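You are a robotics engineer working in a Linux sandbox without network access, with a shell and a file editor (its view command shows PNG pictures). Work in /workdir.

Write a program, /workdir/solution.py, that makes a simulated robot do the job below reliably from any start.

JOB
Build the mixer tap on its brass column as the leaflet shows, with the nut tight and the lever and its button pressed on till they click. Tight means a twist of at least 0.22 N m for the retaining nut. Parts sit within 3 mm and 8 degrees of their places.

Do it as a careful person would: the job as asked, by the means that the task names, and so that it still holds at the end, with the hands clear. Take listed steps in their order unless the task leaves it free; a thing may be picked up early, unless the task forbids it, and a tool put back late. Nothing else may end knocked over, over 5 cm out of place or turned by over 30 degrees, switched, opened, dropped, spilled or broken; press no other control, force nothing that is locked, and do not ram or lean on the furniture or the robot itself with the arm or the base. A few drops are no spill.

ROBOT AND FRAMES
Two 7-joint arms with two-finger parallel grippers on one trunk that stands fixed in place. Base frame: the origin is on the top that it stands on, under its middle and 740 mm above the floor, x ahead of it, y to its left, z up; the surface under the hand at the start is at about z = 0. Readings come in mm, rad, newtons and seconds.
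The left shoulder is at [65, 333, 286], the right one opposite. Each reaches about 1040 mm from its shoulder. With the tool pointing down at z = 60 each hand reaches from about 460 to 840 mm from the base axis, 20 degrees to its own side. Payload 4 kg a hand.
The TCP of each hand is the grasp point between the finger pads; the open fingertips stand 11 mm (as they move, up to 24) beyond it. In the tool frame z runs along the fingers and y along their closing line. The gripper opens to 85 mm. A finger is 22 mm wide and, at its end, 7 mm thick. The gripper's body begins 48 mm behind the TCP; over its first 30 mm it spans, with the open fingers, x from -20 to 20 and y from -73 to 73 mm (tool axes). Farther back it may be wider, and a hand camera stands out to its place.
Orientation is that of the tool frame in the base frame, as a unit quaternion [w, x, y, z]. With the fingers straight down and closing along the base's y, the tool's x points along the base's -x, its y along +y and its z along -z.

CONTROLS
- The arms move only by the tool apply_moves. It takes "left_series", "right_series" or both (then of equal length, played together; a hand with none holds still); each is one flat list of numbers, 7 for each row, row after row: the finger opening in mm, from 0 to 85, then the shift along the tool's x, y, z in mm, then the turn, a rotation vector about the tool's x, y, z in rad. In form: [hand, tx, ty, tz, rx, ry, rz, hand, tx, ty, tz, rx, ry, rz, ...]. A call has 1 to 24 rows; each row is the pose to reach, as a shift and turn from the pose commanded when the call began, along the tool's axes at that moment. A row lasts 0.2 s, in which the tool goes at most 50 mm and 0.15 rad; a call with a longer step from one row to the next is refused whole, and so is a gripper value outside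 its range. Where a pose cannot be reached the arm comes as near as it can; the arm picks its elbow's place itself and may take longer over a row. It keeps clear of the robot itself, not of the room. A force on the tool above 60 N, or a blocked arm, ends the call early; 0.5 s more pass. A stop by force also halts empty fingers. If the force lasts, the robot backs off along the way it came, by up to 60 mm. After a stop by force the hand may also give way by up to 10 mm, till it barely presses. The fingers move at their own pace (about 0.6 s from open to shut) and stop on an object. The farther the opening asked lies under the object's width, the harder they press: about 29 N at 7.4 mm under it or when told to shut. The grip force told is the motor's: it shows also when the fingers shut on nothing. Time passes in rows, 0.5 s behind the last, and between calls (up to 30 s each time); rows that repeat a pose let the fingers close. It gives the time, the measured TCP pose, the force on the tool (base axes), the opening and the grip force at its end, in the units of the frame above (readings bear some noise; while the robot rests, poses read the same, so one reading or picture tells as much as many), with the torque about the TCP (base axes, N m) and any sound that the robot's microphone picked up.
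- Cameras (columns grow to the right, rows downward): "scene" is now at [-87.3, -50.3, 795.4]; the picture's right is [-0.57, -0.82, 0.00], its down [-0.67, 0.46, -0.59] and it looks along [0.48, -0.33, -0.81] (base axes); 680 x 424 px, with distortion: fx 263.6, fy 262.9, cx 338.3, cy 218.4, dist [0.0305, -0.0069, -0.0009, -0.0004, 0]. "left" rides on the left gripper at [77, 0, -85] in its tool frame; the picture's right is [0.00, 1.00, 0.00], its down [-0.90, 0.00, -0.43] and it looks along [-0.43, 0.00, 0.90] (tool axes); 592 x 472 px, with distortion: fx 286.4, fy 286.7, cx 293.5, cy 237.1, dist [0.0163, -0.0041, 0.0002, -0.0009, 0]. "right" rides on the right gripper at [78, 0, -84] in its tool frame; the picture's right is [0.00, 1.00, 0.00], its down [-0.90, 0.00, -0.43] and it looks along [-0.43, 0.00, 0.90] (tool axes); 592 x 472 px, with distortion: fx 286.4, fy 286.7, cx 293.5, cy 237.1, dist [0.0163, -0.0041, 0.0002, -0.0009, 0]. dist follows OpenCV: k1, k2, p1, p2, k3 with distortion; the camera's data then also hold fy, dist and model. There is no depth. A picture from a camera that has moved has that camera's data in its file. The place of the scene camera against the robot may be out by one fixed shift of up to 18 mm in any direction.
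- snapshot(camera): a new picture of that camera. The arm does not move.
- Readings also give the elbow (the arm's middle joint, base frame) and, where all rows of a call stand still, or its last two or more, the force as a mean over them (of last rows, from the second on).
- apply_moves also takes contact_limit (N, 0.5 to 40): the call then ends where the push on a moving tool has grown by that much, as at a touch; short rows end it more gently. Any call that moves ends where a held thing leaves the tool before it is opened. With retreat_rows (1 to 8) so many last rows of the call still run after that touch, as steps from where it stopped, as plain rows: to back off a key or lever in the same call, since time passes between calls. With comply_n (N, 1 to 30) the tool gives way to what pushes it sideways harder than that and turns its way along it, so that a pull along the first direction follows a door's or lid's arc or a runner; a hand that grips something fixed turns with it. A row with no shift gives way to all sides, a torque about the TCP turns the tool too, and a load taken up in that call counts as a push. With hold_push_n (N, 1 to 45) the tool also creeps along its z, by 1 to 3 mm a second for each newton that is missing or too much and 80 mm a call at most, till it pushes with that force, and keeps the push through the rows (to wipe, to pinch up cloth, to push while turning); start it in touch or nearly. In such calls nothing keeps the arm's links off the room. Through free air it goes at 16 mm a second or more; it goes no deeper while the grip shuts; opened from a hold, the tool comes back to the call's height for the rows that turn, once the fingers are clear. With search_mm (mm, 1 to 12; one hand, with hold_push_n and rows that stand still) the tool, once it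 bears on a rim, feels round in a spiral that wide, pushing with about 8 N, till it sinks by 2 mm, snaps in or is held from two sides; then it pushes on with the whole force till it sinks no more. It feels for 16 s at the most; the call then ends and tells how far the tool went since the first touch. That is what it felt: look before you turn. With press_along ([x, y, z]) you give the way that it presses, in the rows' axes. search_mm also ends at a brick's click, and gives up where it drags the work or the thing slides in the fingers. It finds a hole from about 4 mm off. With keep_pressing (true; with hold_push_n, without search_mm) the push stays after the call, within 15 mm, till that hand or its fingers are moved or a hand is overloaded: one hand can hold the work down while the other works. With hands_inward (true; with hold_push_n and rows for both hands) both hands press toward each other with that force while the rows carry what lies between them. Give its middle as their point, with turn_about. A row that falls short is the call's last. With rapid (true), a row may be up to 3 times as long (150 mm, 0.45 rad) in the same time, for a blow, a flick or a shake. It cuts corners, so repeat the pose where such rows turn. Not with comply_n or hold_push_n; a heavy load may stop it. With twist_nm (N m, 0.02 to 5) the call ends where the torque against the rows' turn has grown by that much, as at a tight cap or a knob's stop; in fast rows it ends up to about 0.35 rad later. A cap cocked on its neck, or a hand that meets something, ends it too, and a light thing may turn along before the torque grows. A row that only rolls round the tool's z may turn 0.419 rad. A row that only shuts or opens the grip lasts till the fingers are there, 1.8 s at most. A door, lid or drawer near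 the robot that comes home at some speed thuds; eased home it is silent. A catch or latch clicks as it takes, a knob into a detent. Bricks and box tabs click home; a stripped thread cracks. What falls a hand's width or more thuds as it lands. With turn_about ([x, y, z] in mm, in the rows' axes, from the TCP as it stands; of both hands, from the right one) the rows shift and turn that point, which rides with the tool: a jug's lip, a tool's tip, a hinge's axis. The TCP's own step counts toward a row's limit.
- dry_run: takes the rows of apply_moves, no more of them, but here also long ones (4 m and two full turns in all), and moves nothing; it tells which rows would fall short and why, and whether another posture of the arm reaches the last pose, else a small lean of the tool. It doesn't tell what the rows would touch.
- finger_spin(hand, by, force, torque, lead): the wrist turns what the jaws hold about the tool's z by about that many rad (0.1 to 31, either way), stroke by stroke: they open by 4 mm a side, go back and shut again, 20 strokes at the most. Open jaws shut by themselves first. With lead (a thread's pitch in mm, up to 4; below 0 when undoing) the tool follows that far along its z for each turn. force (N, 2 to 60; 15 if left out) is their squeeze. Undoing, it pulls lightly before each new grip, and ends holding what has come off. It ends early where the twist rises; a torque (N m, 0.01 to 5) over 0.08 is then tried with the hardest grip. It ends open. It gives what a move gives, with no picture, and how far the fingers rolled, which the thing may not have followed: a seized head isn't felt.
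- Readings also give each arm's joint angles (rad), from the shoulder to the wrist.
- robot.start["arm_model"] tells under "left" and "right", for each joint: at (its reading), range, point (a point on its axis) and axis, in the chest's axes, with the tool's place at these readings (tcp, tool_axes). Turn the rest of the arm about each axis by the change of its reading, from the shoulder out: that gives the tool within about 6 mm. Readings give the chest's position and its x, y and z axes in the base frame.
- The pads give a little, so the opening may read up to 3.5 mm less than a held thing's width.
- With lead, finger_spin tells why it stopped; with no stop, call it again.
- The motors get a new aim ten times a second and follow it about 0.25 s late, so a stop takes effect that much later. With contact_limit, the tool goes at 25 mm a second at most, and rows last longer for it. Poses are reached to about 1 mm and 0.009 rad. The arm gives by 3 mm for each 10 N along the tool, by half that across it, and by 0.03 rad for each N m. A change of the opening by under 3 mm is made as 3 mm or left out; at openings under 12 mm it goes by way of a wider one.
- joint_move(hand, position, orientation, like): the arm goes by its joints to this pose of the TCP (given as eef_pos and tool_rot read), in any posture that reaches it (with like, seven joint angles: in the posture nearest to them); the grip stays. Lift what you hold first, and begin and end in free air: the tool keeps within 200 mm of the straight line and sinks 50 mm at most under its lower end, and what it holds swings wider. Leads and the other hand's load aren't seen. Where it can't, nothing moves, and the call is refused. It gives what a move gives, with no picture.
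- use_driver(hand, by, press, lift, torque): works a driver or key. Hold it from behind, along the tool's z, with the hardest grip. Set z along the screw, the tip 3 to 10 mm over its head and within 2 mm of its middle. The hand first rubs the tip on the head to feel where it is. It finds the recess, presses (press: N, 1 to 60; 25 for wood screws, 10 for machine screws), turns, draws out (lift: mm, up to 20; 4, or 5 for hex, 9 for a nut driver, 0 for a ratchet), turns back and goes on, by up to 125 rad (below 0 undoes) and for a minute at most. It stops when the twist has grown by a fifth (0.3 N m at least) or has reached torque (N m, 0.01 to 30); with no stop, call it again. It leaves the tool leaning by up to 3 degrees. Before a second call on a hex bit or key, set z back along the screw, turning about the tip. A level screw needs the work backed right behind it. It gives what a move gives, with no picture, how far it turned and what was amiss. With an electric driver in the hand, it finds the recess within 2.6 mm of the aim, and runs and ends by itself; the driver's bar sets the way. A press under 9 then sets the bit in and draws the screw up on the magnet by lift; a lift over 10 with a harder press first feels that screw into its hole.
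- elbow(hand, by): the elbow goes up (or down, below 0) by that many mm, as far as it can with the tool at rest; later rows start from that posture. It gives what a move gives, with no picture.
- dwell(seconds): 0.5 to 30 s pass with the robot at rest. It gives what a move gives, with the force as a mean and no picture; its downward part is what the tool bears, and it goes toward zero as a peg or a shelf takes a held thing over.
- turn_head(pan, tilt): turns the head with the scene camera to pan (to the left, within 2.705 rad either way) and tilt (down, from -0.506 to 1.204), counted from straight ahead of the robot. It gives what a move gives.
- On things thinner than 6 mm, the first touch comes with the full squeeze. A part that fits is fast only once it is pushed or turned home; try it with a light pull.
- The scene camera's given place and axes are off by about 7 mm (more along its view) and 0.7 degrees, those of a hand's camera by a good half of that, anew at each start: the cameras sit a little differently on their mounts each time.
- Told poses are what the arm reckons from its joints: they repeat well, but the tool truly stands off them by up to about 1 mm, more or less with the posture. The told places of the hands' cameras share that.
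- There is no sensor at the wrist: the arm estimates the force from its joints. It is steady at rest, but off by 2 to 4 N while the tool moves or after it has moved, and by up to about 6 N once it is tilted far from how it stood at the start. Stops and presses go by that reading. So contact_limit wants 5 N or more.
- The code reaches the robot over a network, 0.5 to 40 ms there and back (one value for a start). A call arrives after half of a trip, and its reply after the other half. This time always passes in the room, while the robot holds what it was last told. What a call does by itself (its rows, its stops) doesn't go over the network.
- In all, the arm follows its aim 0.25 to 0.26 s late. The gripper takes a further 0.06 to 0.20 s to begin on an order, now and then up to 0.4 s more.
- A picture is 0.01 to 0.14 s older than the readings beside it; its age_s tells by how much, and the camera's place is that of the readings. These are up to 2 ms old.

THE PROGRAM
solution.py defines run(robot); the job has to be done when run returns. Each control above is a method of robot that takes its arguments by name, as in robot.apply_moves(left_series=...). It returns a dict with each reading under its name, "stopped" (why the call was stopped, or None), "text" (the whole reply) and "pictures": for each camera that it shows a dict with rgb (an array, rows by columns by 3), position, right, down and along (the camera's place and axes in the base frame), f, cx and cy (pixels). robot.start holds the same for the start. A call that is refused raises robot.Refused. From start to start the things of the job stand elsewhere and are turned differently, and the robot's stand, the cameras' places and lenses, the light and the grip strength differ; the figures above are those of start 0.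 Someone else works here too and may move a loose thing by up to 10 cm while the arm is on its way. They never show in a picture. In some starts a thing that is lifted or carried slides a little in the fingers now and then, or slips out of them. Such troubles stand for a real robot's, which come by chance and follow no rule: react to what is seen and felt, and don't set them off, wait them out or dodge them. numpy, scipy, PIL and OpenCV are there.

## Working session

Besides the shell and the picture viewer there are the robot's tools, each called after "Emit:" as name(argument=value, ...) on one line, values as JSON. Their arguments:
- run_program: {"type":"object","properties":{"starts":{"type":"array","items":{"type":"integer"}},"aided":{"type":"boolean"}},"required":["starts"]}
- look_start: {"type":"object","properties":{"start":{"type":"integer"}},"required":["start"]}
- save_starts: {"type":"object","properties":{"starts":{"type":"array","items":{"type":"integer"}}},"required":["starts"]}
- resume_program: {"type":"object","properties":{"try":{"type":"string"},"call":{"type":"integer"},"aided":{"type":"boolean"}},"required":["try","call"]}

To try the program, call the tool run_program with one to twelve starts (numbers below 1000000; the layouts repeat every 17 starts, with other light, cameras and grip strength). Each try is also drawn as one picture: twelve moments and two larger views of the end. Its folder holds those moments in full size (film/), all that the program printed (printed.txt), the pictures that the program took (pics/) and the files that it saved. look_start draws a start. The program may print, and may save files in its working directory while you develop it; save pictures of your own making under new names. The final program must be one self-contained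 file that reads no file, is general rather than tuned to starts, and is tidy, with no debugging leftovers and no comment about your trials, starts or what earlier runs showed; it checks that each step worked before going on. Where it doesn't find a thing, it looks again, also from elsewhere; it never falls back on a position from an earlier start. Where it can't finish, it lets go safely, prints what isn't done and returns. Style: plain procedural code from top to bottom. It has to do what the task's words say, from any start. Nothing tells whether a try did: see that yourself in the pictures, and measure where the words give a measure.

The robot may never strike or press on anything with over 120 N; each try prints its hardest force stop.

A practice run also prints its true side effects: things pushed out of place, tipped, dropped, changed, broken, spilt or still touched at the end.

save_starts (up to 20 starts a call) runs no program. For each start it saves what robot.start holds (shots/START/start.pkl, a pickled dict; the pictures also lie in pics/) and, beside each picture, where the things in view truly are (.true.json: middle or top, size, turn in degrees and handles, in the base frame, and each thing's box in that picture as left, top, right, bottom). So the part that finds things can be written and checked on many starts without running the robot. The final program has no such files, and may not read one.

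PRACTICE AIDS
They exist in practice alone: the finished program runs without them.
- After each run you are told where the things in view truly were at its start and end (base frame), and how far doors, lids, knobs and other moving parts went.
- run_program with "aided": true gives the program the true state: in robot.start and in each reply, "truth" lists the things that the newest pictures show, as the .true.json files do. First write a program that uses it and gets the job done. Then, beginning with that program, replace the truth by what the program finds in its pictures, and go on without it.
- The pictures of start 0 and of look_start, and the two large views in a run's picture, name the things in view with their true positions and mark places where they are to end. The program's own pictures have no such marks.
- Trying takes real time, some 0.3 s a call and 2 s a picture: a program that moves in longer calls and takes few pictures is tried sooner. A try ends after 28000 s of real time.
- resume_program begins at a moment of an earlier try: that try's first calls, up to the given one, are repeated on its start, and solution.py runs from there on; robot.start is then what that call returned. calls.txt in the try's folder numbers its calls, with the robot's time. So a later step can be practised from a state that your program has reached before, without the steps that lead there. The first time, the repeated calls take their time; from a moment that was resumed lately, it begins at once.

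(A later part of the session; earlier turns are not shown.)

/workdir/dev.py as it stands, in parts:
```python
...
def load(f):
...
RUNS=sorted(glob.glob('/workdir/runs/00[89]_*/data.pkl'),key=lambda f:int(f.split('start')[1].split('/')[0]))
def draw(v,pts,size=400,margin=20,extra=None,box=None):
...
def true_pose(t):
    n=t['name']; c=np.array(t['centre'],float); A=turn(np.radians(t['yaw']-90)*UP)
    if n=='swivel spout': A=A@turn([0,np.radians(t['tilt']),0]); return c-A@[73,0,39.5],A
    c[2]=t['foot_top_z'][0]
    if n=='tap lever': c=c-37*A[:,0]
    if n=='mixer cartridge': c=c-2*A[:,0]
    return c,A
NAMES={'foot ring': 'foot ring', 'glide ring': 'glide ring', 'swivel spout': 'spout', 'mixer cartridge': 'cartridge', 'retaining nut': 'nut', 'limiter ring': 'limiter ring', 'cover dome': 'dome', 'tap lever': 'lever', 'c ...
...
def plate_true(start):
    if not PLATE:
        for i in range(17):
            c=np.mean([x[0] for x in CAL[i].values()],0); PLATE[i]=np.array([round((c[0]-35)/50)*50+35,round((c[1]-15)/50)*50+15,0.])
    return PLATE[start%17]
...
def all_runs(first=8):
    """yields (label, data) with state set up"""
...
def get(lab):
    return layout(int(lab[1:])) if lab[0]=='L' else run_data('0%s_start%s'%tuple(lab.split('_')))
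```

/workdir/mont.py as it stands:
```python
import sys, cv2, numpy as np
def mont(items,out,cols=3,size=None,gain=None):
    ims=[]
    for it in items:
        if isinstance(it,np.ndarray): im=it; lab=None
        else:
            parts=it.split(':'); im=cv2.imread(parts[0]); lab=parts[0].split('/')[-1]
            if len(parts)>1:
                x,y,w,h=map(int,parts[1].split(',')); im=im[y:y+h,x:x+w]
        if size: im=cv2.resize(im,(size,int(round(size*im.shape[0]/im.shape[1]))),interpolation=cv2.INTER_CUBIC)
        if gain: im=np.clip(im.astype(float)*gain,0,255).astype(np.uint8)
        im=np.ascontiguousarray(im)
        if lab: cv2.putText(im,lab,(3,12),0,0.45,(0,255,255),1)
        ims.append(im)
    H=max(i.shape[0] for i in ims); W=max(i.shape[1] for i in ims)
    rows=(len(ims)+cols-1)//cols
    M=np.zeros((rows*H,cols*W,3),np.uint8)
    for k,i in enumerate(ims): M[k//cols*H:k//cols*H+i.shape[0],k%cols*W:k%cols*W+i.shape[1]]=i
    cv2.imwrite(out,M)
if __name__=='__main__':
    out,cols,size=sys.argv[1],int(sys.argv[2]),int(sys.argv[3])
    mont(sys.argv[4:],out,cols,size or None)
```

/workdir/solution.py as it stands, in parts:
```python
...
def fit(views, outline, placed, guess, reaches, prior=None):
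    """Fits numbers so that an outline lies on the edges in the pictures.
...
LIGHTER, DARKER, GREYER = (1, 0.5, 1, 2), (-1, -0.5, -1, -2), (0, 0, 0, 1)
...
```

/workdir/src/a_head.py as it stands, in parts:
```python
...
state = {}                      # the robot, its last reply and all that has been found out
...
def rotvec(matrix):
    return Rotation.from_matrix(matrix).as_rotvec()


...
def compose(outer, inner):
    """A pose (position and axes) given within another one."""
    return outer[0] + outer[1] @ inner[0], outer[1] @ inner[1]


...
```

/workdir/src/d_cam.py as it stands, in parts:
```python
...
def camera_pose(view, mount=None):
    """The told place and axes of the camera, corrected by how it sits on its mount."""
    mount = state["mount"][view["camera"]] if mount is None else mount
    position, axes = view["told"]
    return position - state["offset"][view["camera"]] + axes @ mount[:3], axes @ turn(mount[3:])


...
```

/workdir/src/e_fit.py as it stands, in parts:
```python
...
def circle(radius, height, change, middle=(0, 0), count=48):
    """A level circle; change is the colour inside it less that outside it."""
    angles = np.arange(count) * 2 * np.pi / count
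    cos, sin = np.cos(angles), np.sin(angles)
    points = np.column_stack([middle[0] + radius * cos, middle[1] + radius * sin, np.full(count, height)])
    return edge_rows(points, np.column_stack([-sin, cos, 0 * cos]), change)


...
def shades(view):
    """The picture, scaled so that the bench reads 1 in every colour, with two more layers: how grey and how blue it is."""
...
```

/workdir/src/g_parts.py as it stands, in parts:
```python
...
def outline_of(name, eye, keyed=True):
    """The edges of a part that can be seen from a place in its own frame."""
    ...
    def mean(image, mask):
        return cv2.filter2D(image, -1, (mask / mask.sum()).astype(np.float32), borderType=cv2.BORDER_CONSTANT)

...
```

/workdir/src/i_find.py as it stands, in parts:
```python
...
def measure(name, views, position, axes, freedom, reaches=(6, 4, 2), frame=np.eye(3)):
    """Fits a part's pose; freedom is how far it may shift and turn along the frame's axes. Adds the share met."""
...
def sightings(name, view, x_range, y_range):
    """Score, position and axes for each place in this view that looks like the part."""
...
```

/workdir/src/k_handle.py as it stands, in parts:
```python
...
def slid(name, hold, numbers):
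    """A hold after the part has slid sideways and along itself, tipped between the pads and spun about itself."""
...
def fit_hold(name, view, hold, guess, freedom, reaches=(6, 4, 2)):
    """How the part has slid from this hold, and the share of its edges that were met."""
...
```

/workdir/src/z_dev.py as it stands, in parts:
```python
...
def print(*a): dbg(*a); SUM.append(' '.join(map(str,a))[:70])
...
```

```bash
cd /workdir && export OMP_NUM_THREADS=1 && cat > t_sp.py <<'E'
exec(open('dev.py').read())
for i,f in enumerate(RUNS):
    t=pickle.load(open(f,'rb'))['truth']; s=t['swivel spout'][0]; r=t.get('spout rest',[{}])[0]
    print(i,{k:s[k] for k in s if k not in('name','box')},'| rest',r.get('centre'),r.get('yaw'),'origin',true_pose(s)[0])
print(r)
E
python3 t_sp.py
```

```text
0 {'centre': [353.0, -198.0, 25.0], 'size': [53.0, 199.0, 79.0], 'yaw': 74.0, 'tilt': 77, 'foot_top_z': [-23.0, 73.0]} | rest [382.0, -153.0, 23.0] 4.0 origin [ 300.22 -182.87   87.24]
1 {'centre': [163.0, 144.0, 28.0], 'size': [53.0, 199.0, 79.0], 'yaw': 63.0, 'tilt': 13, 'foot_top_z': [-33.0, 89.0]} | rest [345.0, 388.0, 23.0] 0.0 origin [ 91.71 180.33   5.93]
2 {'centre': [308.0, 196.0, 28.0], 'size': [53.0, 199.0, 79.0], 'yaw': 128.0, 'tilt': 13, 'foot_top_z': [-33.0, 89.0]} | rest [315.0, 172.0, 23.0] 3.0 origin [244.95 146.74   5.93]
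3 {'centre': [426.0, -245.0, 32.0], 'size': [53.0, 199.0, 79.0], 'yaw': -160.0, 'tilt': 9, 'foot_top_z': [-22.0, 86.0]} | rest [410.0, -219.0, 23.0] -15.0 origin [ 452.77 -318.56    4.41]
4 {'centre': [331.0, 266.0, 36.0], 'size': [53.0, 199.0, 79.0], 'yaw': -109.0, 'tilt': 18, 'foot_top_z': [-33.0, 104.0]} | rest [400.0, 224.0, 23.0] -4.0 origin [408.19 239.42  20.99]
5 {'centre': [410.0, 0.0, 28.0], 'size': [53.0, 199.0, 79.0], 'yaw': 65.0, 'tilt': 13, 'foot_top_z': [-33.0, 89.0]} | rest [425.0, -119.0, 23.0] -6.0 origin [337.48  33.82   5.93]
6 {'centre': [218.0, 446.0, 29.0], 'size': [53.0, 199.0, 79.0], 'yaw': 125.0, 'tilt': 17, 'foot_top_z': [-37.0, 94.0]} | rest [395.0, 337.0, 23.0] 0.0 origin [151.35 399.33  12.57]
7 {'centre': [240.0, 280.0, 28.0], 'size': [53.0, 199.0, 79.0], 'yaw': 86.0, 'tilt': 13, 'foot_top_z': [-33.0, 89.0]} | rest [395.0, 338.0, 23.0] 0.0 origin [160.18 285.58   5.93]
8 {'centre': [471.0, -146.0, 36.0], 'size': [53.0, 199.0, 79.0], 'yaw': 104.0, 'tilt': 18, 'foot_top_z': [-33.0, 104.0]} | rest [421.0, -138.0, 23.0] 14.0 origin [ 391.79 -165.75   20.99]
9 {'centre': [447.0, -168.0, 28.0], 'size': [53.0, 199.0, 79.0], 'yaw': -149.0, 'tilt': 13, 'foot_top_z': [-33.0, 89.0]} | rest [386.0, -239.0, 23.0] 4.0 origin [ 488.21 -236.59    5.93]
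10 {'centre': [400.0, -157.0, 28.0], 'size': [53.0, 199.0, 79.0], 'yaw': 88.0, 'tilt': 13, 'foot_top_z': [-33.0, 89.0]} | rest [411.0, -152.0, 23.0] -8.0 origin [ 320.03 -154.21    5.93]
11 {'centre': [256.0, 472.0, 28.0], 'size': [53.0, 199.0, 79.0], 'yaw': 119.0, 'tilt': 13, 'foot_top_z': [-33.0, 89.0]} | rest [395.0, 337.0, 23.0] 0.0 origin [186.02 433.21   5.93]
12 {'centre': [237.0, 32.0, 28.0], 'size': [53.0, 199.0, 79.0], 'yaw': -51.0, 'tilt': 13, 'foot_top_z': [-33.0, 89.0]} | rest [395.0, 237.0, 23.0] 0.0 origin [299.18  82.35   5.93]
13 {'centre': [235.0, -156.0, 28.0], 'size': [53.0, 199.0, 79.0], 'yaw': -87.0, 'tilt': 13, 'foot_top_z': [-33.0, 89.0]} | rest [395.0, -163.0, 23.0] 0.0 origin [ 314.9  -151.81    5.93]
14 {'centre': [330.0, -172.0, 32.0], 'size': [53.0, 199.0, 79.0], 'yaw': 32.0, 'tilt': 9, 'foot_top_z': [-22.0, 86.0]} | rest [377.0, -276.0, 23.0] -27.0 origin [ 288.52 -105.61    4.41]
15 {'centre': [358.0, 13.0, 28.0], 'size': [53.0, 199.0, 79.0], 'yaw': -1.0, 'tilt': 13, 'foot_top_z': [-33.0, 89.0]} | rest [417.0, -100.0, 23.0] 10.0 origin [359.4   93.     5.93]
16 {'centre': [271.0, 356.0, 28.0], 'size': [53.0, 199.0, 79.0], 'yaw': 36.0, 'tilt': 13, 'foot_top_z': [-33.0, 89.0]} | rest [395.0, 237.0, 23.0] 0.0 origin [223.97 420.73   5.93]
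{'name': 'spout rest', 'centre': [395.0, 237.0, 23.0], 'size': [70.0, 215.0, 46.0], 'yaw': 0.0, 'tilt': 0, 'foot_top_z': [0.0, 46.0]}
```

```bash
cd /workdir && export OMP_NUM_THREADS=1 && cat > t_sp.py <<'E'
exec(open('dev.py').read())
ims=[]
for lab,d in all_runs(23):
    L=d['log']
    for i,v in enumerate(L):
        if v['tag']=='spout hover' and L[i-1]['tag']=='spout inspect':
            t=[t for t in v['truth'] if t['name']=='swivel spout'][0]; P,A=true_pose(t); u=L[i-1]
            f=sightings('spout',u,(P[0]-100,P[0]+100),(P[1]-100,P[1]+100))
            if not f: print(lab,'none'); continue
            s,p,B=f[0]; h=v['camera']; out=''
            for fr in ([30,30,2,.02,.02,.3],[30,30,10,.15,.15,.3]):
                p1,B1,met=measure('spout',[u,v],p,B,fr,(10,6,4,3,2,2))
                c=p1+B1@[73,0,39.5]-(state['column'][h]-plate_true(int(lab[3:]))); r=np.degrees(rotvec(A.T@B1))
                out+=f' | met {met:.2f} c {c-t["centre"]} rot {r.round(1)} tilt {np.degrees(np.arccos(B1[2,2])):.1f}'
            print(lab,i,t['tilt'],'%.2f'%s,out)
            if lab in('25_102','25_110'):
                for w in (u,v): ims.append(draw(w,p1+outline_of('spout',B1.T@(camera_pose(w)[0]-p1))[:,:3]@B1.T,500,40))
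mont(ims[:6],'v/a.png',3,500)
E
python3 t_sp.py
```

```text
24_12 40 13 0.55  | met 0.54 c [ 0.7   2.04 -2.18] rot [ 0.9  1.7 -0.5] tilt 14.7 | met 0.58 c [ 1.94  2.85 -5.8 ] rot [ 2.3  6.6 -0.7] tilt 19.8
24_5 34 13 0.62  | met 0.62 c [-0.44  0.67 -0.71] rot [-0.3  0.5 -0.2] tilt 13.5 | met 0.62 c [-0.39  0.52 -0.47] rot [-1.   0.3 -0.2] tilt 13.3
25_100 40 13 0.68  | met 0.65 c [ 0.46  0.72 -2.39] rot [-0.1  2.5 -0.1] tilt 15.5 | met 0.76 c [ 0.48  2.79 -8.29] rot [-0.9  8.  -0.1] tilt 21.0
25_101 47 13 0.55  | met 0.56 c [0.55 2.06 2.65] rot [ 0.8 -0.7  0.9] tilt 12.3 | met 0.59 c [1.24 1.83 6.23] rot [ 3.  -3.2  1.3] tilt 10.3
25_102 39 77 0.11  | met 0.27 c [0.82 2.45 0.62] rot [ 49.  -44.2  65.5] tilt 79.2 | met 0.27 c [0.78 2.68 0.36] rot [ 49.2 -43.9  65.6] tilt 79.5
25_102 41 77 0.10  | met 0.14 c [2.46 3.99 5.17] rot [ 48.9 -46.4  65.4] tilt 78.2 | met 0.21 c [ 2.74  5.08 -2.03] rot [ 43.9 -50.4  60.2] tilt 70.8
25_103 45 13 0.70  | met 0.64 c [0.12 1.1  0.51] rot [-0.3  0.   0.8] tilt 13.0 | met 0.64 c [0.18 1.16 0.53] rot [ 0.2 -0.1  0.9] tilt 12.9
25_107 40 13 0.54  | met 0.65 c [-0.8   1.   -1.41] rot [0.  1.5 0.2] tilt 14.5 | met 0.66 c [-0.98  1.11 -1.68] rot [0.1 1.9 0.3] tilt 14.9
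25_109 48 13 0.66  | met 0.65 c [-0.69 -0.28  1.72] rot [ 0.9 -0.9 -0. ] tilt 12.1 | met 0.66 c [-0.63 -0.31  1.94] rot [ 1.2 -1.2 -0.1] tilt 11.9
25_110 45 18 0.26  | met 0.55 c [ 0.66 -1.24  2.27] rot [-1.7 -4.7 -0.4] tilt 13.4 | met 0.59 c [ 0.53 -1.56  1.86] rot [-2.9 -3.2 -0.7] tilt 15.1
25_111 39 13 0.32  | met 0.54 c [-0.35 -1.75 -1.36] rot [1.1 1.6 0.4] tilt 14.7 | met 0.56 c [-0.16 -2.17 -2.4 ] rot [2.2 3.  0.4] tilt 16.1
```

View /workdir/v/a.png

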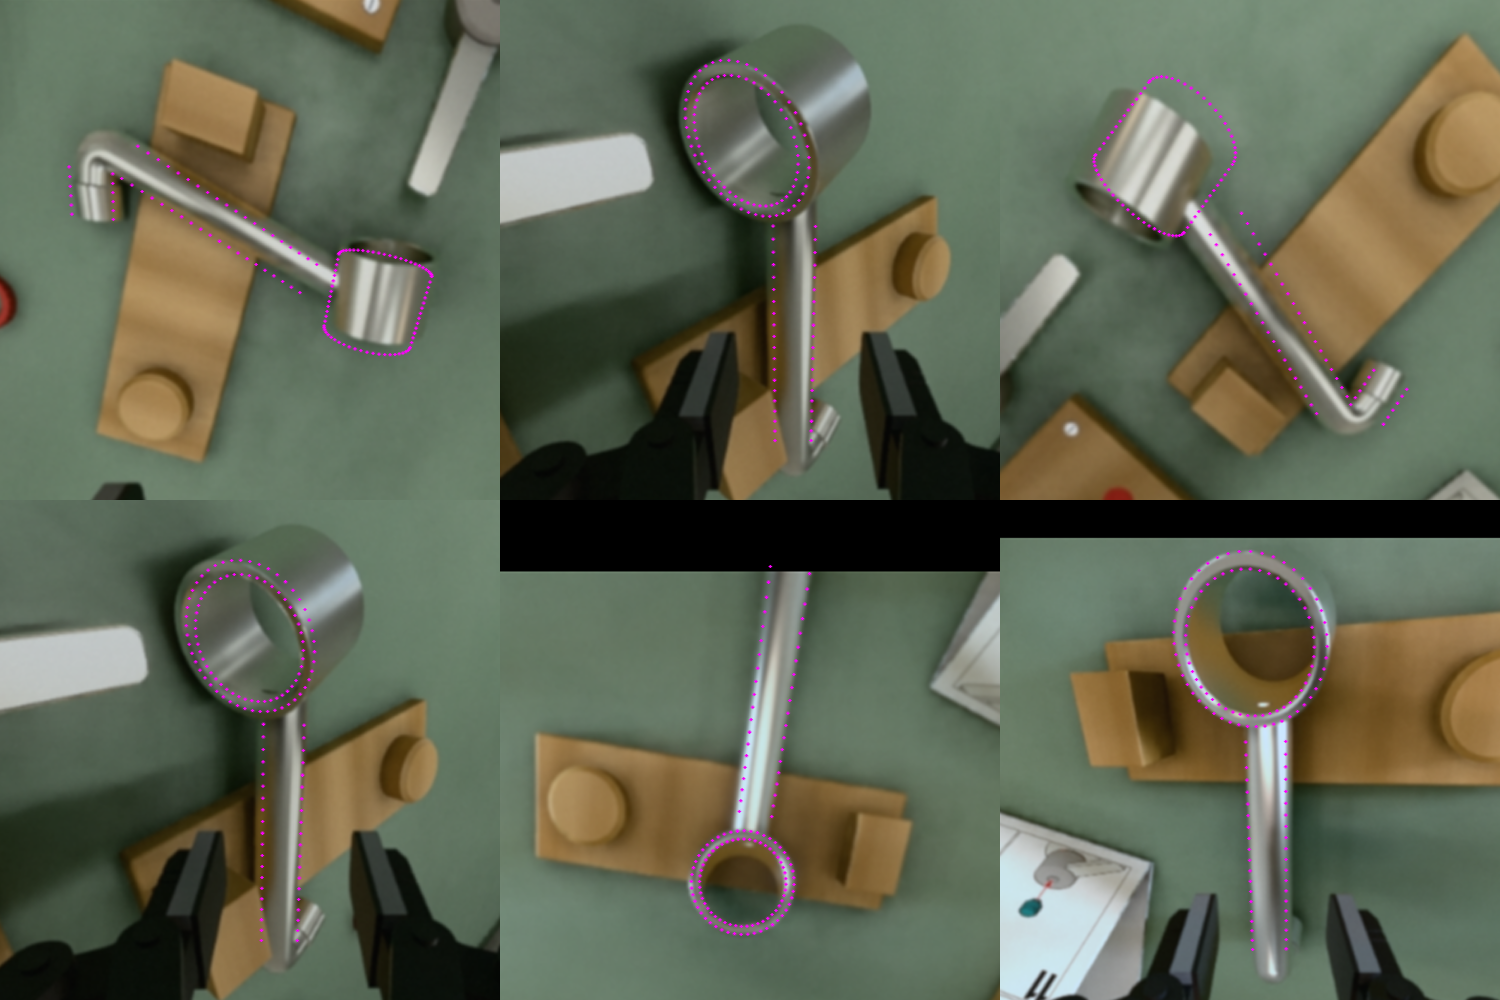

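```bash
cd /workdir && export OMP_NUM_THREADS=1 && cat > t_sp.py <<'E'
exec(open('dev.py').read())
ims=[]
def hub(eye):
    b=circle(22.5,0,(0.3,0.5,1),count=96); p=b[:,:3]+(eye-b[:,:3])*42/eye[2]
    return np.vstack([circle(22.5,42,np.negative(GREYER)),circle(26.7,42,GREYER),b[np.hypot(p[:,0],p[:,1])<21]])
def fit_hub(v,hold,guess,fr,reaches):
    def placed(x,_): return (*compose(v['tool'],slid('spout',hold,x)),None)
    return fit([v],hub,placed,guess,reaches,fr)
for lab,d in all_runs(25):
    for i,v in enumerate(d['log']):
        if v['tag'] in('spout lifted','spout held','spout over') and 'held' in v:
            t=[t for t in v['truth'] if t['name']=='swivel spout'][0]
            hold=v['held']['first']; h=v['camera']
            R=[fit_hub(v,hold,np.array([0,0,a,b]),(5,5,.15,.15),(20,12,8,5,3,2,2)) for a in(-.1,0,.1) for b in (-.15,0,.15)]
            x,met=max(R,key=lambda r:r[1]); x,met=fit_hub(v,hold,x,(5,5,.15,.15),(3,2))
            p,B=compose(v['tool'],slid('spout',hold,x)); P,A=compose(v['tool'],hold)
            c=p+B@[73,0,39.5]-(state['column'][h]-plate_true(int(lab[3:])))
            print(lab,i,v['tag'][6:].ljust(6),'x',x[:2],np.degrees(x[2:]).round(1),'d',A.T@(p-P),'met %.2f %.2f'%(met,R[4][1]),'c-true',c-t['centre'],'tilt %.1f'%np.degrees(np.arccos(B[2,2])),t['tilt'])
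            rows=hub(B.T@(camera_pose(v)[0]-p))
            if v['tag']=='spout held': ims.append(draw(v,p+rows[:,:3]@B.T,400,20))
mont(ims[:12],'v/a.png',4,400)
E
python3 t_sp.py
```

```text
25_100 42 lifted x [-2.46 -1.89] [ 2.5 -2.2] d [-3.48 -0.35  0.72] met 0.45 0.45 c-true [ 0.24  1.21 -2.15] tilt 14.4 13
25_100 43 held   x [-2.39  0.46] [-0.1 -1.5] d [-2.34 -0.23  0.33] met 0.35 0.36 c-true [0.6  0.02 0.08] tilt 1.5 1
25_100 44 over   x [-2.2  0.4] [ 0.  -1.3] d [-2.21 -0.21  0.43] met 0.43 0.42 c-true [ 1.26  0.19 -0.05] tilt 1.0 1
25_100 46 held   x [-2.18  1.05] [ 0.  -0.6] d [-2.19 -0.1   1.07] met 0.56 0.56 c-true [1.35 0.43 1.24] tilt 0.9 2
25_100 47 over   x [-2.28  0.72] [ 0.6 -0.7] d [-2.55 -0.11  1.37] met 0.57 0.57 c-true [ 0.68 -0.09  0.17] tilt 0.6 1
25_101 49 lifted x [-0.43 -1.23] [0.4 0.6] d [-0.63 -0.01 -0.79] met 0.71 0.71 c-true [-1.39  1.73 -0.02] tilt 12.6 13
25_101 50 held   x [ 0.04 -0.09] [0.3 1.4] d [-0.09  0.26  0.21] met 0.47 0.47 c-true [ 0.15 -0.06  0.53] tilt 1.6 2
25_101 51 over   x [0.19 0.26] [-0.   1.4] d [0.19 0.25 0.25] met 0.59 0.59 c-true [ 0.54 -0.28  1.25] tilt 1.1 1
25_102 43 lifted x [ 2.16 -5.69] [  6.3 -10.9] d [-0.55 -1.1   0.96] met 0.26 0.24 c-true [ 1.41  5.72 -6.05] tilt 70.9 72
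25_102 44 held   x [-2.37  2.29] [  5.4 -11.1] d [-3.73  3.41  6.88] met 0.59 0.60 c-true [ 0.66 -0.2   0.76] tilt 10.8 10
25_102 45 over   x [-2.76  1.46] [  5.5 -11.7] d [-4.24  3.07  6.29] met 0.50 0.50 c-true [0.58 0.33 0.12] tilt 11.1 10
25_102 47 held   x [-2.42  3.16] [  6.5 -10.6] d [-3.94  4.7   8.66] met 0.49 0.50 c-true [ 0.37 -0.01  1.98] tilt 10.5 11
25_102 48 over   x [-2.56  1.59] [  6.6 -11.5] d [-4.3   3.83  7.41] met 0.49 0.48 c-true [0.29 0.54 0.33] tilt 11.3 11
25_103 47 lifted x [0.3  0.17] [-0.1  0.6] d [0.37 0.12 0.02] met 0.43 0.43 c-true [0.21 0.66 2.  ] tilt 11.6 13
25_103 48 held   x [-0.17  0.22] [ 1.2 -0.7] d [-0.66 -0.42  1.42] met 0.48 0.49 c-true [0.74 0.76 1.2 ] tilt 1.5 2
25_103 49 over   x [-0.59 -1.64] [2.2 0.6] d [-1.52 -0.13  0.65] met 0.59 0.60 c-true [ 0.83 -0.37 -1.02] tilt 2.1 2
25_107 42 lifted x [-1.77  0.87] [-0.6 -0.1] d [-1.5  -0.02  0.22] met 0.33 0.33 c-true [-1.83  0.63 -1.76] tilt 14.6 13
25_107 43 held   x [-1.01  3.91] [-4.   0.1] d [ 0.87  0.02 -0.24] met 0.36 0.35 c-true [ 0.98 -0.05  1.81] tilt 3.8 2
25_107 44 over   x [-1.04  3.61] [-4.2 -0.2] d [ 0.94 -0.03 -0.76] met 0.36 0.35 c-true [0.59 0.1  0.91] tilt 4.2 2
25_109 50 lifted x [-0.63 -0.7 ] [ 1.1 -0.1] d [-1.1  -0.34  0.41] met 0.63 0.63 c-true [-0.51  0.86 -0.87] tilt 12.5 13
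25_109 51 held   x [-0.23 -0.16] [1.1 0.5] d [-0.69 -0.39  0.94] met 0.50 0.50 c-true [ 0.53 -0.8  -0.11] tilt 1.0 2
25_109 52 over   x [-0.33 -0.29] [1.1 0.7] d [-0.77 -0.3   0.76] met 0.52 0.55 c-true [-0.05 -0.12  0.16] tilt 1.1 2
25_109 54 held   x [-0.37  0.71] [1.4 0. ] d [-0.87 -0.9   1.97] met 0.63 0.62 c-true [ 0.78 -0.21  0.33] tilt 1.3 2
25_109 55 over   x [-0.33 -1.26] [1.6 0.7] d [-1.03 -0.19  0.38] met 0.57 0.57 c-true [ 0.37 -0.83 -1.24] tilt 1.5 2
25_110 47 lifted x [-2.41  1.11] [2.6 4.8] d [-3.9   2.02  5.13] met 0.31 0.30 c-true [-0.99  0.94  2.52] tilt 15.7 18
25_110 48 held   x [-1.34 -3.4 ] [0.6 3.1] d [-1.77  0.17 -2.37] met 0.57 0.56 c-true [ 0.28 -0.09  0.53] tilt 3.0 5
25_110 49 over   x [-0.88 -4.66] [0.9 3.8] d [-1.49  0.11 -3.16] met 0.55 0.54 c-true [ 0.25  0.54 -0.43] tilt 3.7 5
25_110 51 held   x [-1.83 -3.4 ] [6.  1.9] d [-5.03  1.8   5.93] met 0.56 0.57 c-true [0.35 0.22 0.05] tilt 6.1 9
25_110 52 over   x [-1.47 -3.6 ] [6.6 4.4] d [-4.93  2.32  6.71] met 0.45 0.40 c-true [ 0.23 -0.13  0.34] tilt 8.3 9
25_111 41 lifted x [ 0.13 -0.11] [0.6 2.4] d [-0.14  0.39  0.57] met 0.38 0.37 c-true [ 0.19 -1.63 -0.29] tilt 13.1 13
25_111 42 held   x [0.24 0.99] [-1.7  1.2] d [ 1.02  0.19 -0.78] met 0.46 0.47 c-true [ 0.46 -0.38  1.63] tilt 1.9 1
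25_111 43 over   x [0.43 1.09] [-1.6  1. ] d [ 1.13  0.16 -0.52] met 0.46 0.44 c-true [ 1.11 -0.76  1.79] tilt 2.3 1
```

View /workdir/v/a.png

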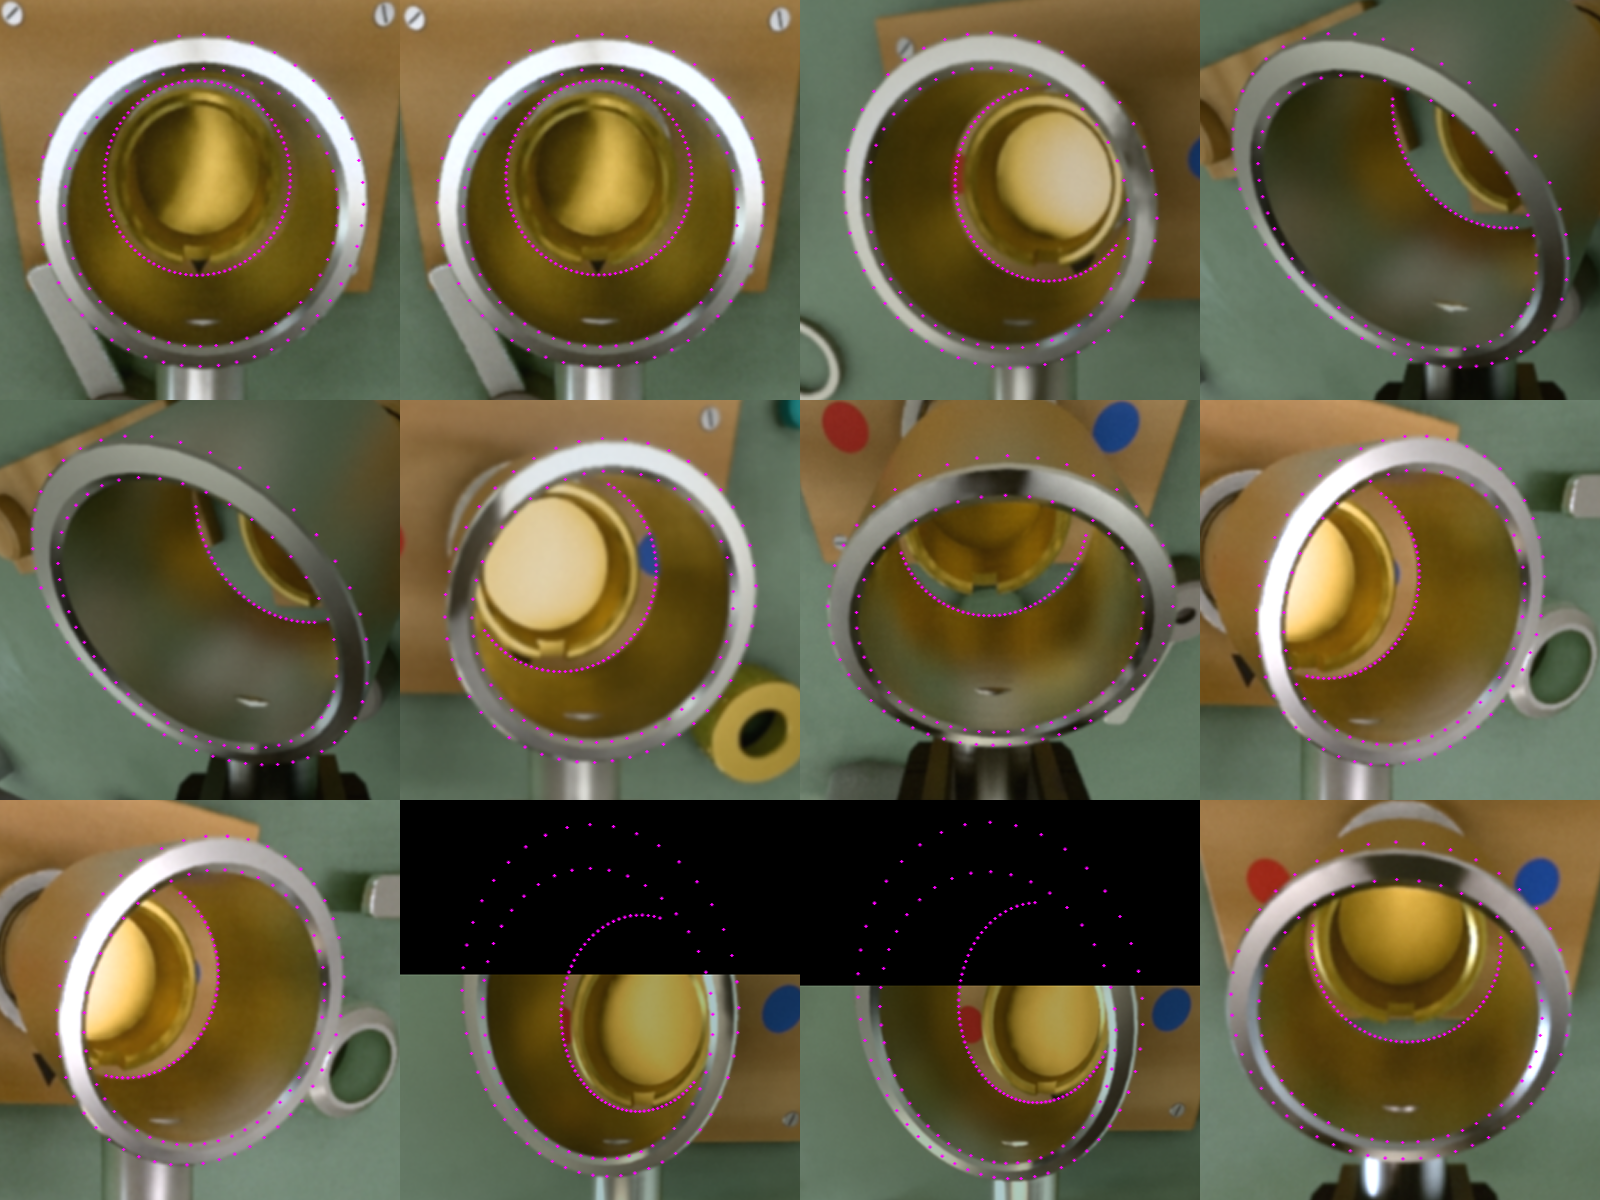

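```bash
cd /workdir && export OMP_NUM_THREADS=1 && cat > t_sp.py <<'E'
exec(open('dev.py').read())
D=[]
for lab,d in all_runs(25):
    for i,v in enumerate(d['log']):
        if v['tag'] in('spout held','spout over') and 'held' in v: shades(v); D.append((lab,i,v,dict(state['mount']),dict(state['offset']),state['column'][v['camera']]-plate_true(int(lab[3:]))))
def hub(eye):
    ri,zi,ro,zo,rb=G
    b=circle(rb,0,(0.3,0.5,1),count=96); p=b[:,:3]+(eye-b[:,:3])*42/eye[2]
    return np.vstack([circle(ri,zi,np.negative(GREYER)),circle(ro,zo,GREYER),b[np.hypot(p[:,0],p[:,1])<21]])
def fit_hub(v,hold,guess,fr,reaches):
    def placed(x,_): return (*compose(v['tool'],slid('spout',hold,x)),None)
    return fit([v],hub,placed,guess,reaches,fr)
for G in [(22.5,42,26.7,42,22.5),(22.5,42,26.7,41,22.5),(22.5,42,26.7,40,22.5),(22.5,41.5,26.7,40,22.5),(22.5,42,27,40,22.5),(22.5,42,27,39,22.5),(22.3,42,27,40,22.5),(22.5,41,27,39.5,22.5),(22.5,42,26.9,40.3,22.3)]:
    R=[]
    for lab,i,v,state['mount'],state['offset'],dc in D:
        t=[t for t in v['truth'] if t['name']=='swivel spout'][0]; hold=v['held']['first']
        x,met=fit_hub(v,hold,np.zeros(4),(5,5,.15,.15),(20,12,8,5,3,2,2,2))
        p,B=compose(v['tool'],slid('spout',hold,x)); c=p+B@[73,0,39.5]-dc
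        R.append([met,*(c-t['centre']),np.degrees(np.arccos(B[2,2]))-t['tilt']])
    R=np.array(R); print(G,'mean',R.mean(0),'std',R.std(0))
E
python3 t_sp.py
```

```text
(22.5, 42, 26.7, 42, 22.5) mean [ 0.5   0.63 -0.11  0.42 -0.11] std [0.08 0.33 0.35 1.13 1.33]
(22.5, 42, 26.7, 41, 22.5) mean [ 0.47  0.55 -0.09  0.12 -0.05] std [0.08 0.41 0.57 1.47 1.43]
(22.5, 42, 26.7, 40, 22.5) mean [ 0.45  0.54 -0.07  0.18 -0.06] std [0.09 0.42 0.57 1.54 1.39]
(22.5, 41.5, 26.7, 40, 22.5) mean [ 0.46  0.58 -0.07  0.49 -0.07] std [0.09 0.43 0.5  1.47 1.38]
(22.5, 42, 27, 40, 22.5) mean [ 0.45  0.51 -0.07  0.05 -0.03] std [0.1  0.42 0.57 1.46 1.41]
(22.5, 42, 27, 39, 22.5) mean [ 0.43  0.53 -0.06  0.03 -0.21] std [0.08 0.46 0.58 1.51 1.55]
(22.3, 42, 27, 40, 22.5) mean [ 0.43  0.58 -0.03  0.31 -0.01] std [0.08 0.49 0.46 1.41 1.44]
(22.5, 41, 27, 39.5, 22.5) mean [ 0.47  0.51 -0.04  0.49  0.01] std [0.09 0.42 0.44 1.37 1.4 ]
(22.5, 42, 26.9, 40.3, 22.3) mean [ 0.46  0.5  -0.12  0.34 -0.02] std [0.09 0.4  0.53 1.53 1.47]
```

```bash
cd /workdir && export OMP_NUM_THREADS=1 && cat > t_hold.py <<'E'
exec(open('dev.py').read())
R={}
for lab,d in all_runs(int(sys.argv[1])):
    for i,v in enumerate(d['log']):
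        if v['tag'].endswith(' held') and 'held' in v and not v['tag'].startswith('spout'):
            n=v['held']['name']; hold=v['held']['first']; h=v['camera']
            x0,m0=fit_hold(n,v,hold,np.zeros(4),(.3,.3,.005,.005),(4,3,2))
            x,met=fit_hold(n,v,hold,np.zeros(4),(4,4,.05,.05),(12,8,5,3,2))
            p,B=compose(v['tool'],slid(n,hold,x)); P,A=compose(v['tool'],hold)
            ts=[t for t in v['truth'] if NAMES.get(t['name'])==n]; t=min(ts,key=lambda t:np.linalg.norm(t['centre']-P))
            T=true_pose(t)[0]+state['column'][h]-plate_true(int(lab[3:]))
            R.setdefault(n,[]).append(f"{lab} {i} x {x[:2].round(1)} {np.degrees(x[2]):.1f} met {m0:.2f} {met:.2f} | open-true {(P-T).round(1)} fit-true {(p-T).round(1)} tilt {t['tilt']}")
for n in R: print(n); print('\n'.join(R[n]))
E
python3 t_hold.py 25
```

```text
foot ring
25_100 27 x [ 2.5 -0.4] -0.6 met 0.43 0.60 | open-true [ 1.4 -0.2  0.1] fit-true [-1.2 -0.2 -0.3] tilt 0
25_101 34 x [ 0.9 -3.2] -4.0 met 0.18 0.38 | open-true [ 0.2 -0.6  0.8] fit-true [-0.9 -1.5 -2.4] tilt 1
25_102 26 x [ 0.1 -0.6] -1.4 met 0.46 0.52 | open-true [-0.5 -0.5  0.4] fit-true [-0.9 -0.5 -0.2] tilt 0
25_103 32 x [-2.5  0.1] -3.0 met 0.41 0.59 | open-true [-0.9 -0.9 -0.2] fit-true [ 0.1  0.9 -0.1] tilt 0
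25_107 27 x [-1.4  1.4] 2.3 met 0.32 0.46 | open-true [ 0.8  0.1 -0. ] fit-true [ 2.7 -0.1  1.5] tilt 1
25_108 35 x [-1.   0.8] -1.2 met 0.38 0.40 | open-true [ 0.3  0.2 -0.2] fit-true [ 0.9 -0.3  0.5] tilt 0
25_109 35 x [ 0.6 -0.7] -1.7 met 0.55 0.61 | open-true [0.7 0.3 0.5] fit-true [ 0.   0.9 -0.2] tilt 0
25_110 32 x [ 1.5 -1.3] -3.9 met 0.32 0.52 | open-true [ 0.8 -0.1  0. ] fit-true [-1.2  0.2 -1.2] tilt 0
25_111 26 x [ 3.7 -5.3] 2.1 met 0.15 0.47 | open-true [-0.7 -0.2  4.6] fit-true [-3.6  1.5 -0.6] tilt 2
glide ring
25_100 35 x [-1.2 -0. ] -0.9 met 0.29 0.45 | open-true [-1.   0.3 -0. ] fit-true [-0.   0.3 -0.1] tilt 0
25_101 42 x [ 2.2 -2.9] -2.3 met 0.46 0.51 | open-true [ 0.   0.1 -0. ] fit-true [-1.8 -1.7 -2.9] tilt 0
25_101 58 x [ 0.1 -0.3] -0.8 met 0.56 0.57 | open-true [ 0.4 -0.5  0.1] fit-true [ 0.2 -0.4 -0.2] tilt 0
25_102 34 x [0.3 0.1] -1.6 met 0.45 0.48 | open-true [ 0.9 -0.3  0.2] fit-true [ 0.4 -0.3  0.2] tilt 0
25_103 40 x [-2.  -0.2] -0.8 met 0.28 0.65 | open-true [-0.3 -0.1  0.4] fit-true [0.9 1.4 0.2] tilt 0
25_103 56 x [-0.5 -0.1] 1.0 met 0.71 0.62 | open-true [-0.9  0.2 -0.2] fit-true [-0.4 -0.3 -0.3] tilt 0
25_107 35 x [-1.4  2.3] 1.9 met 0.35 0.45 | open-true [0.5 0.  0.1] fit-true [ 2.1 -0.4  2.4] tilt 0
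25_107 51 x [-0.4  1.8] 1.6 met 0.39 0.42 | open-true [ 1.  -0.1  0.2] fit-true [ 1.6 -0.3  2. ] tilt 0
25_108 43 x [-2.3  0.7] -3.3 met 0.23 0.35 | open-true [-1.2 -2.4 -0.1] fit-true [-0.3 -0.9  0.7] tilt 0
25_108 46 x [-2.9 -2.5] -6.8 met 0.12 0.34 | open-true [-1.1 -1.9 15.5] fit-true [-0.1 -0.2 13.1] tilt 32
25_109 43 x [ 1.  -1.9] -3.2 met 0.44 0.63 | open-true [ 0.2 -0.1 -0.2] fit-true [-0.8 -1.1 -2.1] tilt 0
25_110 40 x [-1.3 -0.5] -1.6 met 0.36 0.65 | open-true [-1.6 -0.3  0. ] fit-true [-0.6 -0.6 -0.5] tilt 0
25_110 60 x [-0.7 -0.3] -0.5 met 0.43 0.43 | open-true [-0.6 -0.   0.6] fit-true [-0.1 -0.3  0.3] tilt 0
25_110 63 x [-0.2 -0.6] -1.4 met 0.46 0.47 | open-true [-0.4 -0.3  1. ] fit-true [-0.5 -0.3  0.3] tilt 1
25_111 34 x [ 2.1 -1.7] -1.8 met 0.30 0.33 | open-true [ 0.5 -1.   0.2] fit-true [-1.4  0.4 -1.5] tilt 0
25_111 51 x [-0.4  0.2] 0.5 met 0.39 0.37 | open-true [ 0.6 -0.9  1.2] fit-true [ 0.9 -1.2  1.4] tilt 1
cartridge
25_101 66 x [ 4.6 -2.3] 0.7 met 0.41 0.71 | open-true [-0.5 -0.9 -0.4] fit-true [-0.5  2.9 -2.7] tilt 0
25_103 64 x [ 2.7 -3. ] 0.6 met 0.46 0.58 | open-true [ 0.4  0.6 -0.7] fit-true [-1.7  0.6 -3.7] tilt 0
25_107 59 x [ 2.3 -2.5] -0.0 met 0.36 0.39 | open-true [ 0.  -0.1  0.1] fit-true [ 0.   2.1 -2.4] tilt 0
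25_111 64 x [ 2.3 -3.1] 1.3 met 0.60 0.74 | open-true [ 0.1 -1.2  1.9] fit-true [ 0.1 -0.2 -1.2] tilt 0
nut
25_101 74 x [-0.9  1.9] -4.8 met 0.11 0.20 | open-true [ 0.5 -0.2  0.2] fit-true [ 0.2 -0.4  2.2] tilt 0
25_103 85 x [1.  0.9] -2.2 met 0.33 0.48 | open-true [ 0.7 -0.   0.1] fit-true [-0.6  0.7  1. ] tilt 1
25_107 67 x [-1.4  2.9] 0.9 met 0.13 0.34 | open-true [ 1.   0.1 -0.1] fit-true [ 2.6 -0.1  2.8] tilt 1
limiter ring
25_101 82 x [-2.4  4.5] -2.6 met 0.17 0.20 | open-true [-0.   0.3 -0.2] fit-true [1.2 1.9 4.3] tilt 0
25_103 93 x [1.5 1.2] -1.6 met 0.46 0.63 | open-true [-0.7  0.9 -0.3] fit-true [-0.7  2.8  0.9] tilt 0
25_107 75 x [-0.2  0.7] 0.0 met 0.41 0.34 | open-true [-0.5  0.8  0.7] fit-true [-0.3  0.8  1.4] tilt 0
dome
25_101 109 x [-2.3  0.3] 0.4 met 0.60 0.66 | open-true [-0.5 -0.4  0.4] fit-true [ 1.7 -1.7  0.7] tilt 0
25_103 101 x [-1.2  0.4] -2.6 met 0.43 0.32 | open-true [0.6 0.3 0.4] fit-true [0.9 0.1 0.9] tilt 0
25_107 98 x [-2.6  0.4] 0.2 met 0.62 0.67 | open-true [ 1.3 -0.9  0.5] fit-true [ 3.1 -2.8  0.9] tilt 1
lever
25_101 117 x [ 0.1 -0. ] 0.2 met 0.21 0.21 | open-true [-0.3 -0.9  0.5] fit-true [-0.4 -0.9  0.5] tilt 0
25_103 109 x [-1.   0.4] 0.0 met 0.43 0.43 | open-true [-0.5  0.5  1.2] fit-true [0.5 0.5 1.5] tilt 0
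25_107 106 x [-2.7  3.8] -0.1 met 0.19 0.28 | open-true [-0.3  0.5  0.2] fit-true [2.2 1.1 4. ] tilt 0
button
25_101 125 x [ 0.5 -0.8] 0.2 met 0.31 0.31 | open-true [-0.6 -0.8 -0.5] fit-true [-0.9 -1.1 -1.3] tilt 1
25_103 117 x [ 0.6 -2.9] -0.1 met 0.47 0.85 | open-true [-0.   0.2  0.7] fit-true [-0.5  0.5 -2.2] tilt 0
25_107 114 x [ 1.6 -0.3] 0.8 met 0.42 0.66 | open-true [ 1.   0.5 -0.7] fit-true [-0.5  0.7 -1. ] tilt 0
```

```bash
cd /workdir && grep -h -E "==|SLID|STOP|HEARD|Trying|FAILED|shut|lowered" runs/025_start111/log.txt runs/025_start110/log.txt | cut -c1-150; cat t_tr.py
```

```text
== foot ring call 70 t 103.0 q3 0.953
Trying again, since that ring is not the foot ring.
 shut 57.3
  SLID 94 apply_moves [1.9 0.2 1.5] tilt 2 z [107.0, 122.0] w 56.7
 lowered False 0.2
  SLID 102 apply_moves [13.7 -0.1 31.9] tilt 0 z [20.0, 32.0] w 69.9
== glide ring call 104 t 151.0 q3 0.553
 shut 56.7
 lowered False 0.3
  SLID 129 apply_moves [ 0.5  0.2 21.3] tilt 0 z [32.0, 40.0] w 69.6
== spout call 131 t 183.4 q3 0.391
 shut 21.3
 lowered True -0.2
== glide ring call 155 t 252.9 q3 0.6
 shut 56.4
 lowered True 0.9
  SLID 181 apply_moves [ 0.8 -0.8 -1.6] tilt 2 z [82.0, 92.0] w 69.3
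== cartridge call 183 t 286.3 q3 0.665
 shut 8.7
  STOP 199 apply_moves stopped in row 6 (right hand): the held thing left the tool; the commanded pose is now the measured one
  HEARD 199 thud
  SLID 199 apply_moves [ 12.8  66.  112.9] tilt 0 z [0.0, 70.0] w 0.0
Trying again, since the right arm was stopped on its way: stopped in row 6 (right hand): the held thing left the tool; the commanded pose is now the m
 shut 8.7
  SLID 215 apply_moves [0.5 0.5 2.3] tilt 0 z [110.0, 180.0] w 8.7
 lowered True 0.5
== nut call 225 t 334.6 q3 0.525
FAILED the nut was not found
== foot ring call 84 t 100.8 q3 1.791
Trying again, since that ring is not the foot ring.
 shut 57.0
 lowered False -0.1
  SLID 115 apply_moves [ 1.4  1.1 33.6] tilt 0 z [20.0, 32.0] w 70.3
== glide ring call 117 t 142.7 q3 0.679
 shut 56.2
 lowered False 0.1
  SLID 142 apply_moves [-1.3  0.7 20.9] tilt 0 z [32.0, 40.0] w 69.2
== spout call 144 t 174.2 q3 0.504
 shut 20.4
  SLID 158 apply_moves [-0.   0.6  3.3] tilt 6 z [89.0, 189.0] w 20.4
 lowered True 56.8
  SLID 167 apply_moves [-0.6  0.6  1.2] tilt 9 z [99.0, 207.0] w 20.4
  SLID 173 apply_moves [-2.8  0.2 -7.3] tilt 38 z [10.0, 200.0] w 20.7
  SLID 174 apply_moves [ -6.4   0.6 -11.3] tilt 52 z [-15.0, 196.0] w 20.7
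 lowered False -2.4
  SLID 176 apply_moves [-1.3 -6.2 -3.2] tilt 62 z [-25.0, 191.0] w 34.0
== glide ring call 178 t 259.3 q3 0.782
 shut 57.0
 lowered False -7.6
 lowered False -7.9
FAILED the glide ring does not go on
exec(open('dev.py').read())
REN={v:k for k,v in NAMES.items()}
d=pickle.load(open(glob.glob(f'runs/{sys.argv[1]}*/data.pkl')[0],'rb'))
for e in d['trace']:
    if not int(sys.argv[2])<=e['call']<=int(sys.argv[3]) or e['name']=='snapshot': continue
    if e['held'] and e['truth']:
        hand,name=e['held']; tool,w,f,tq,g=e[hand]
        ts=[t for t in e['truth'] if t['name']==REN[name]]; t=min(ts,key=lambda t:np.linalg.norm(t['centre']-tool[0]))
        print(e['call'],e['t'],np.round(tool[0]),w,g,f,tq,np.round(tool[1].T@(t['centre']-tool[0]),1),t['tilt'],t['yaw'],t['foot_top_z'])
```

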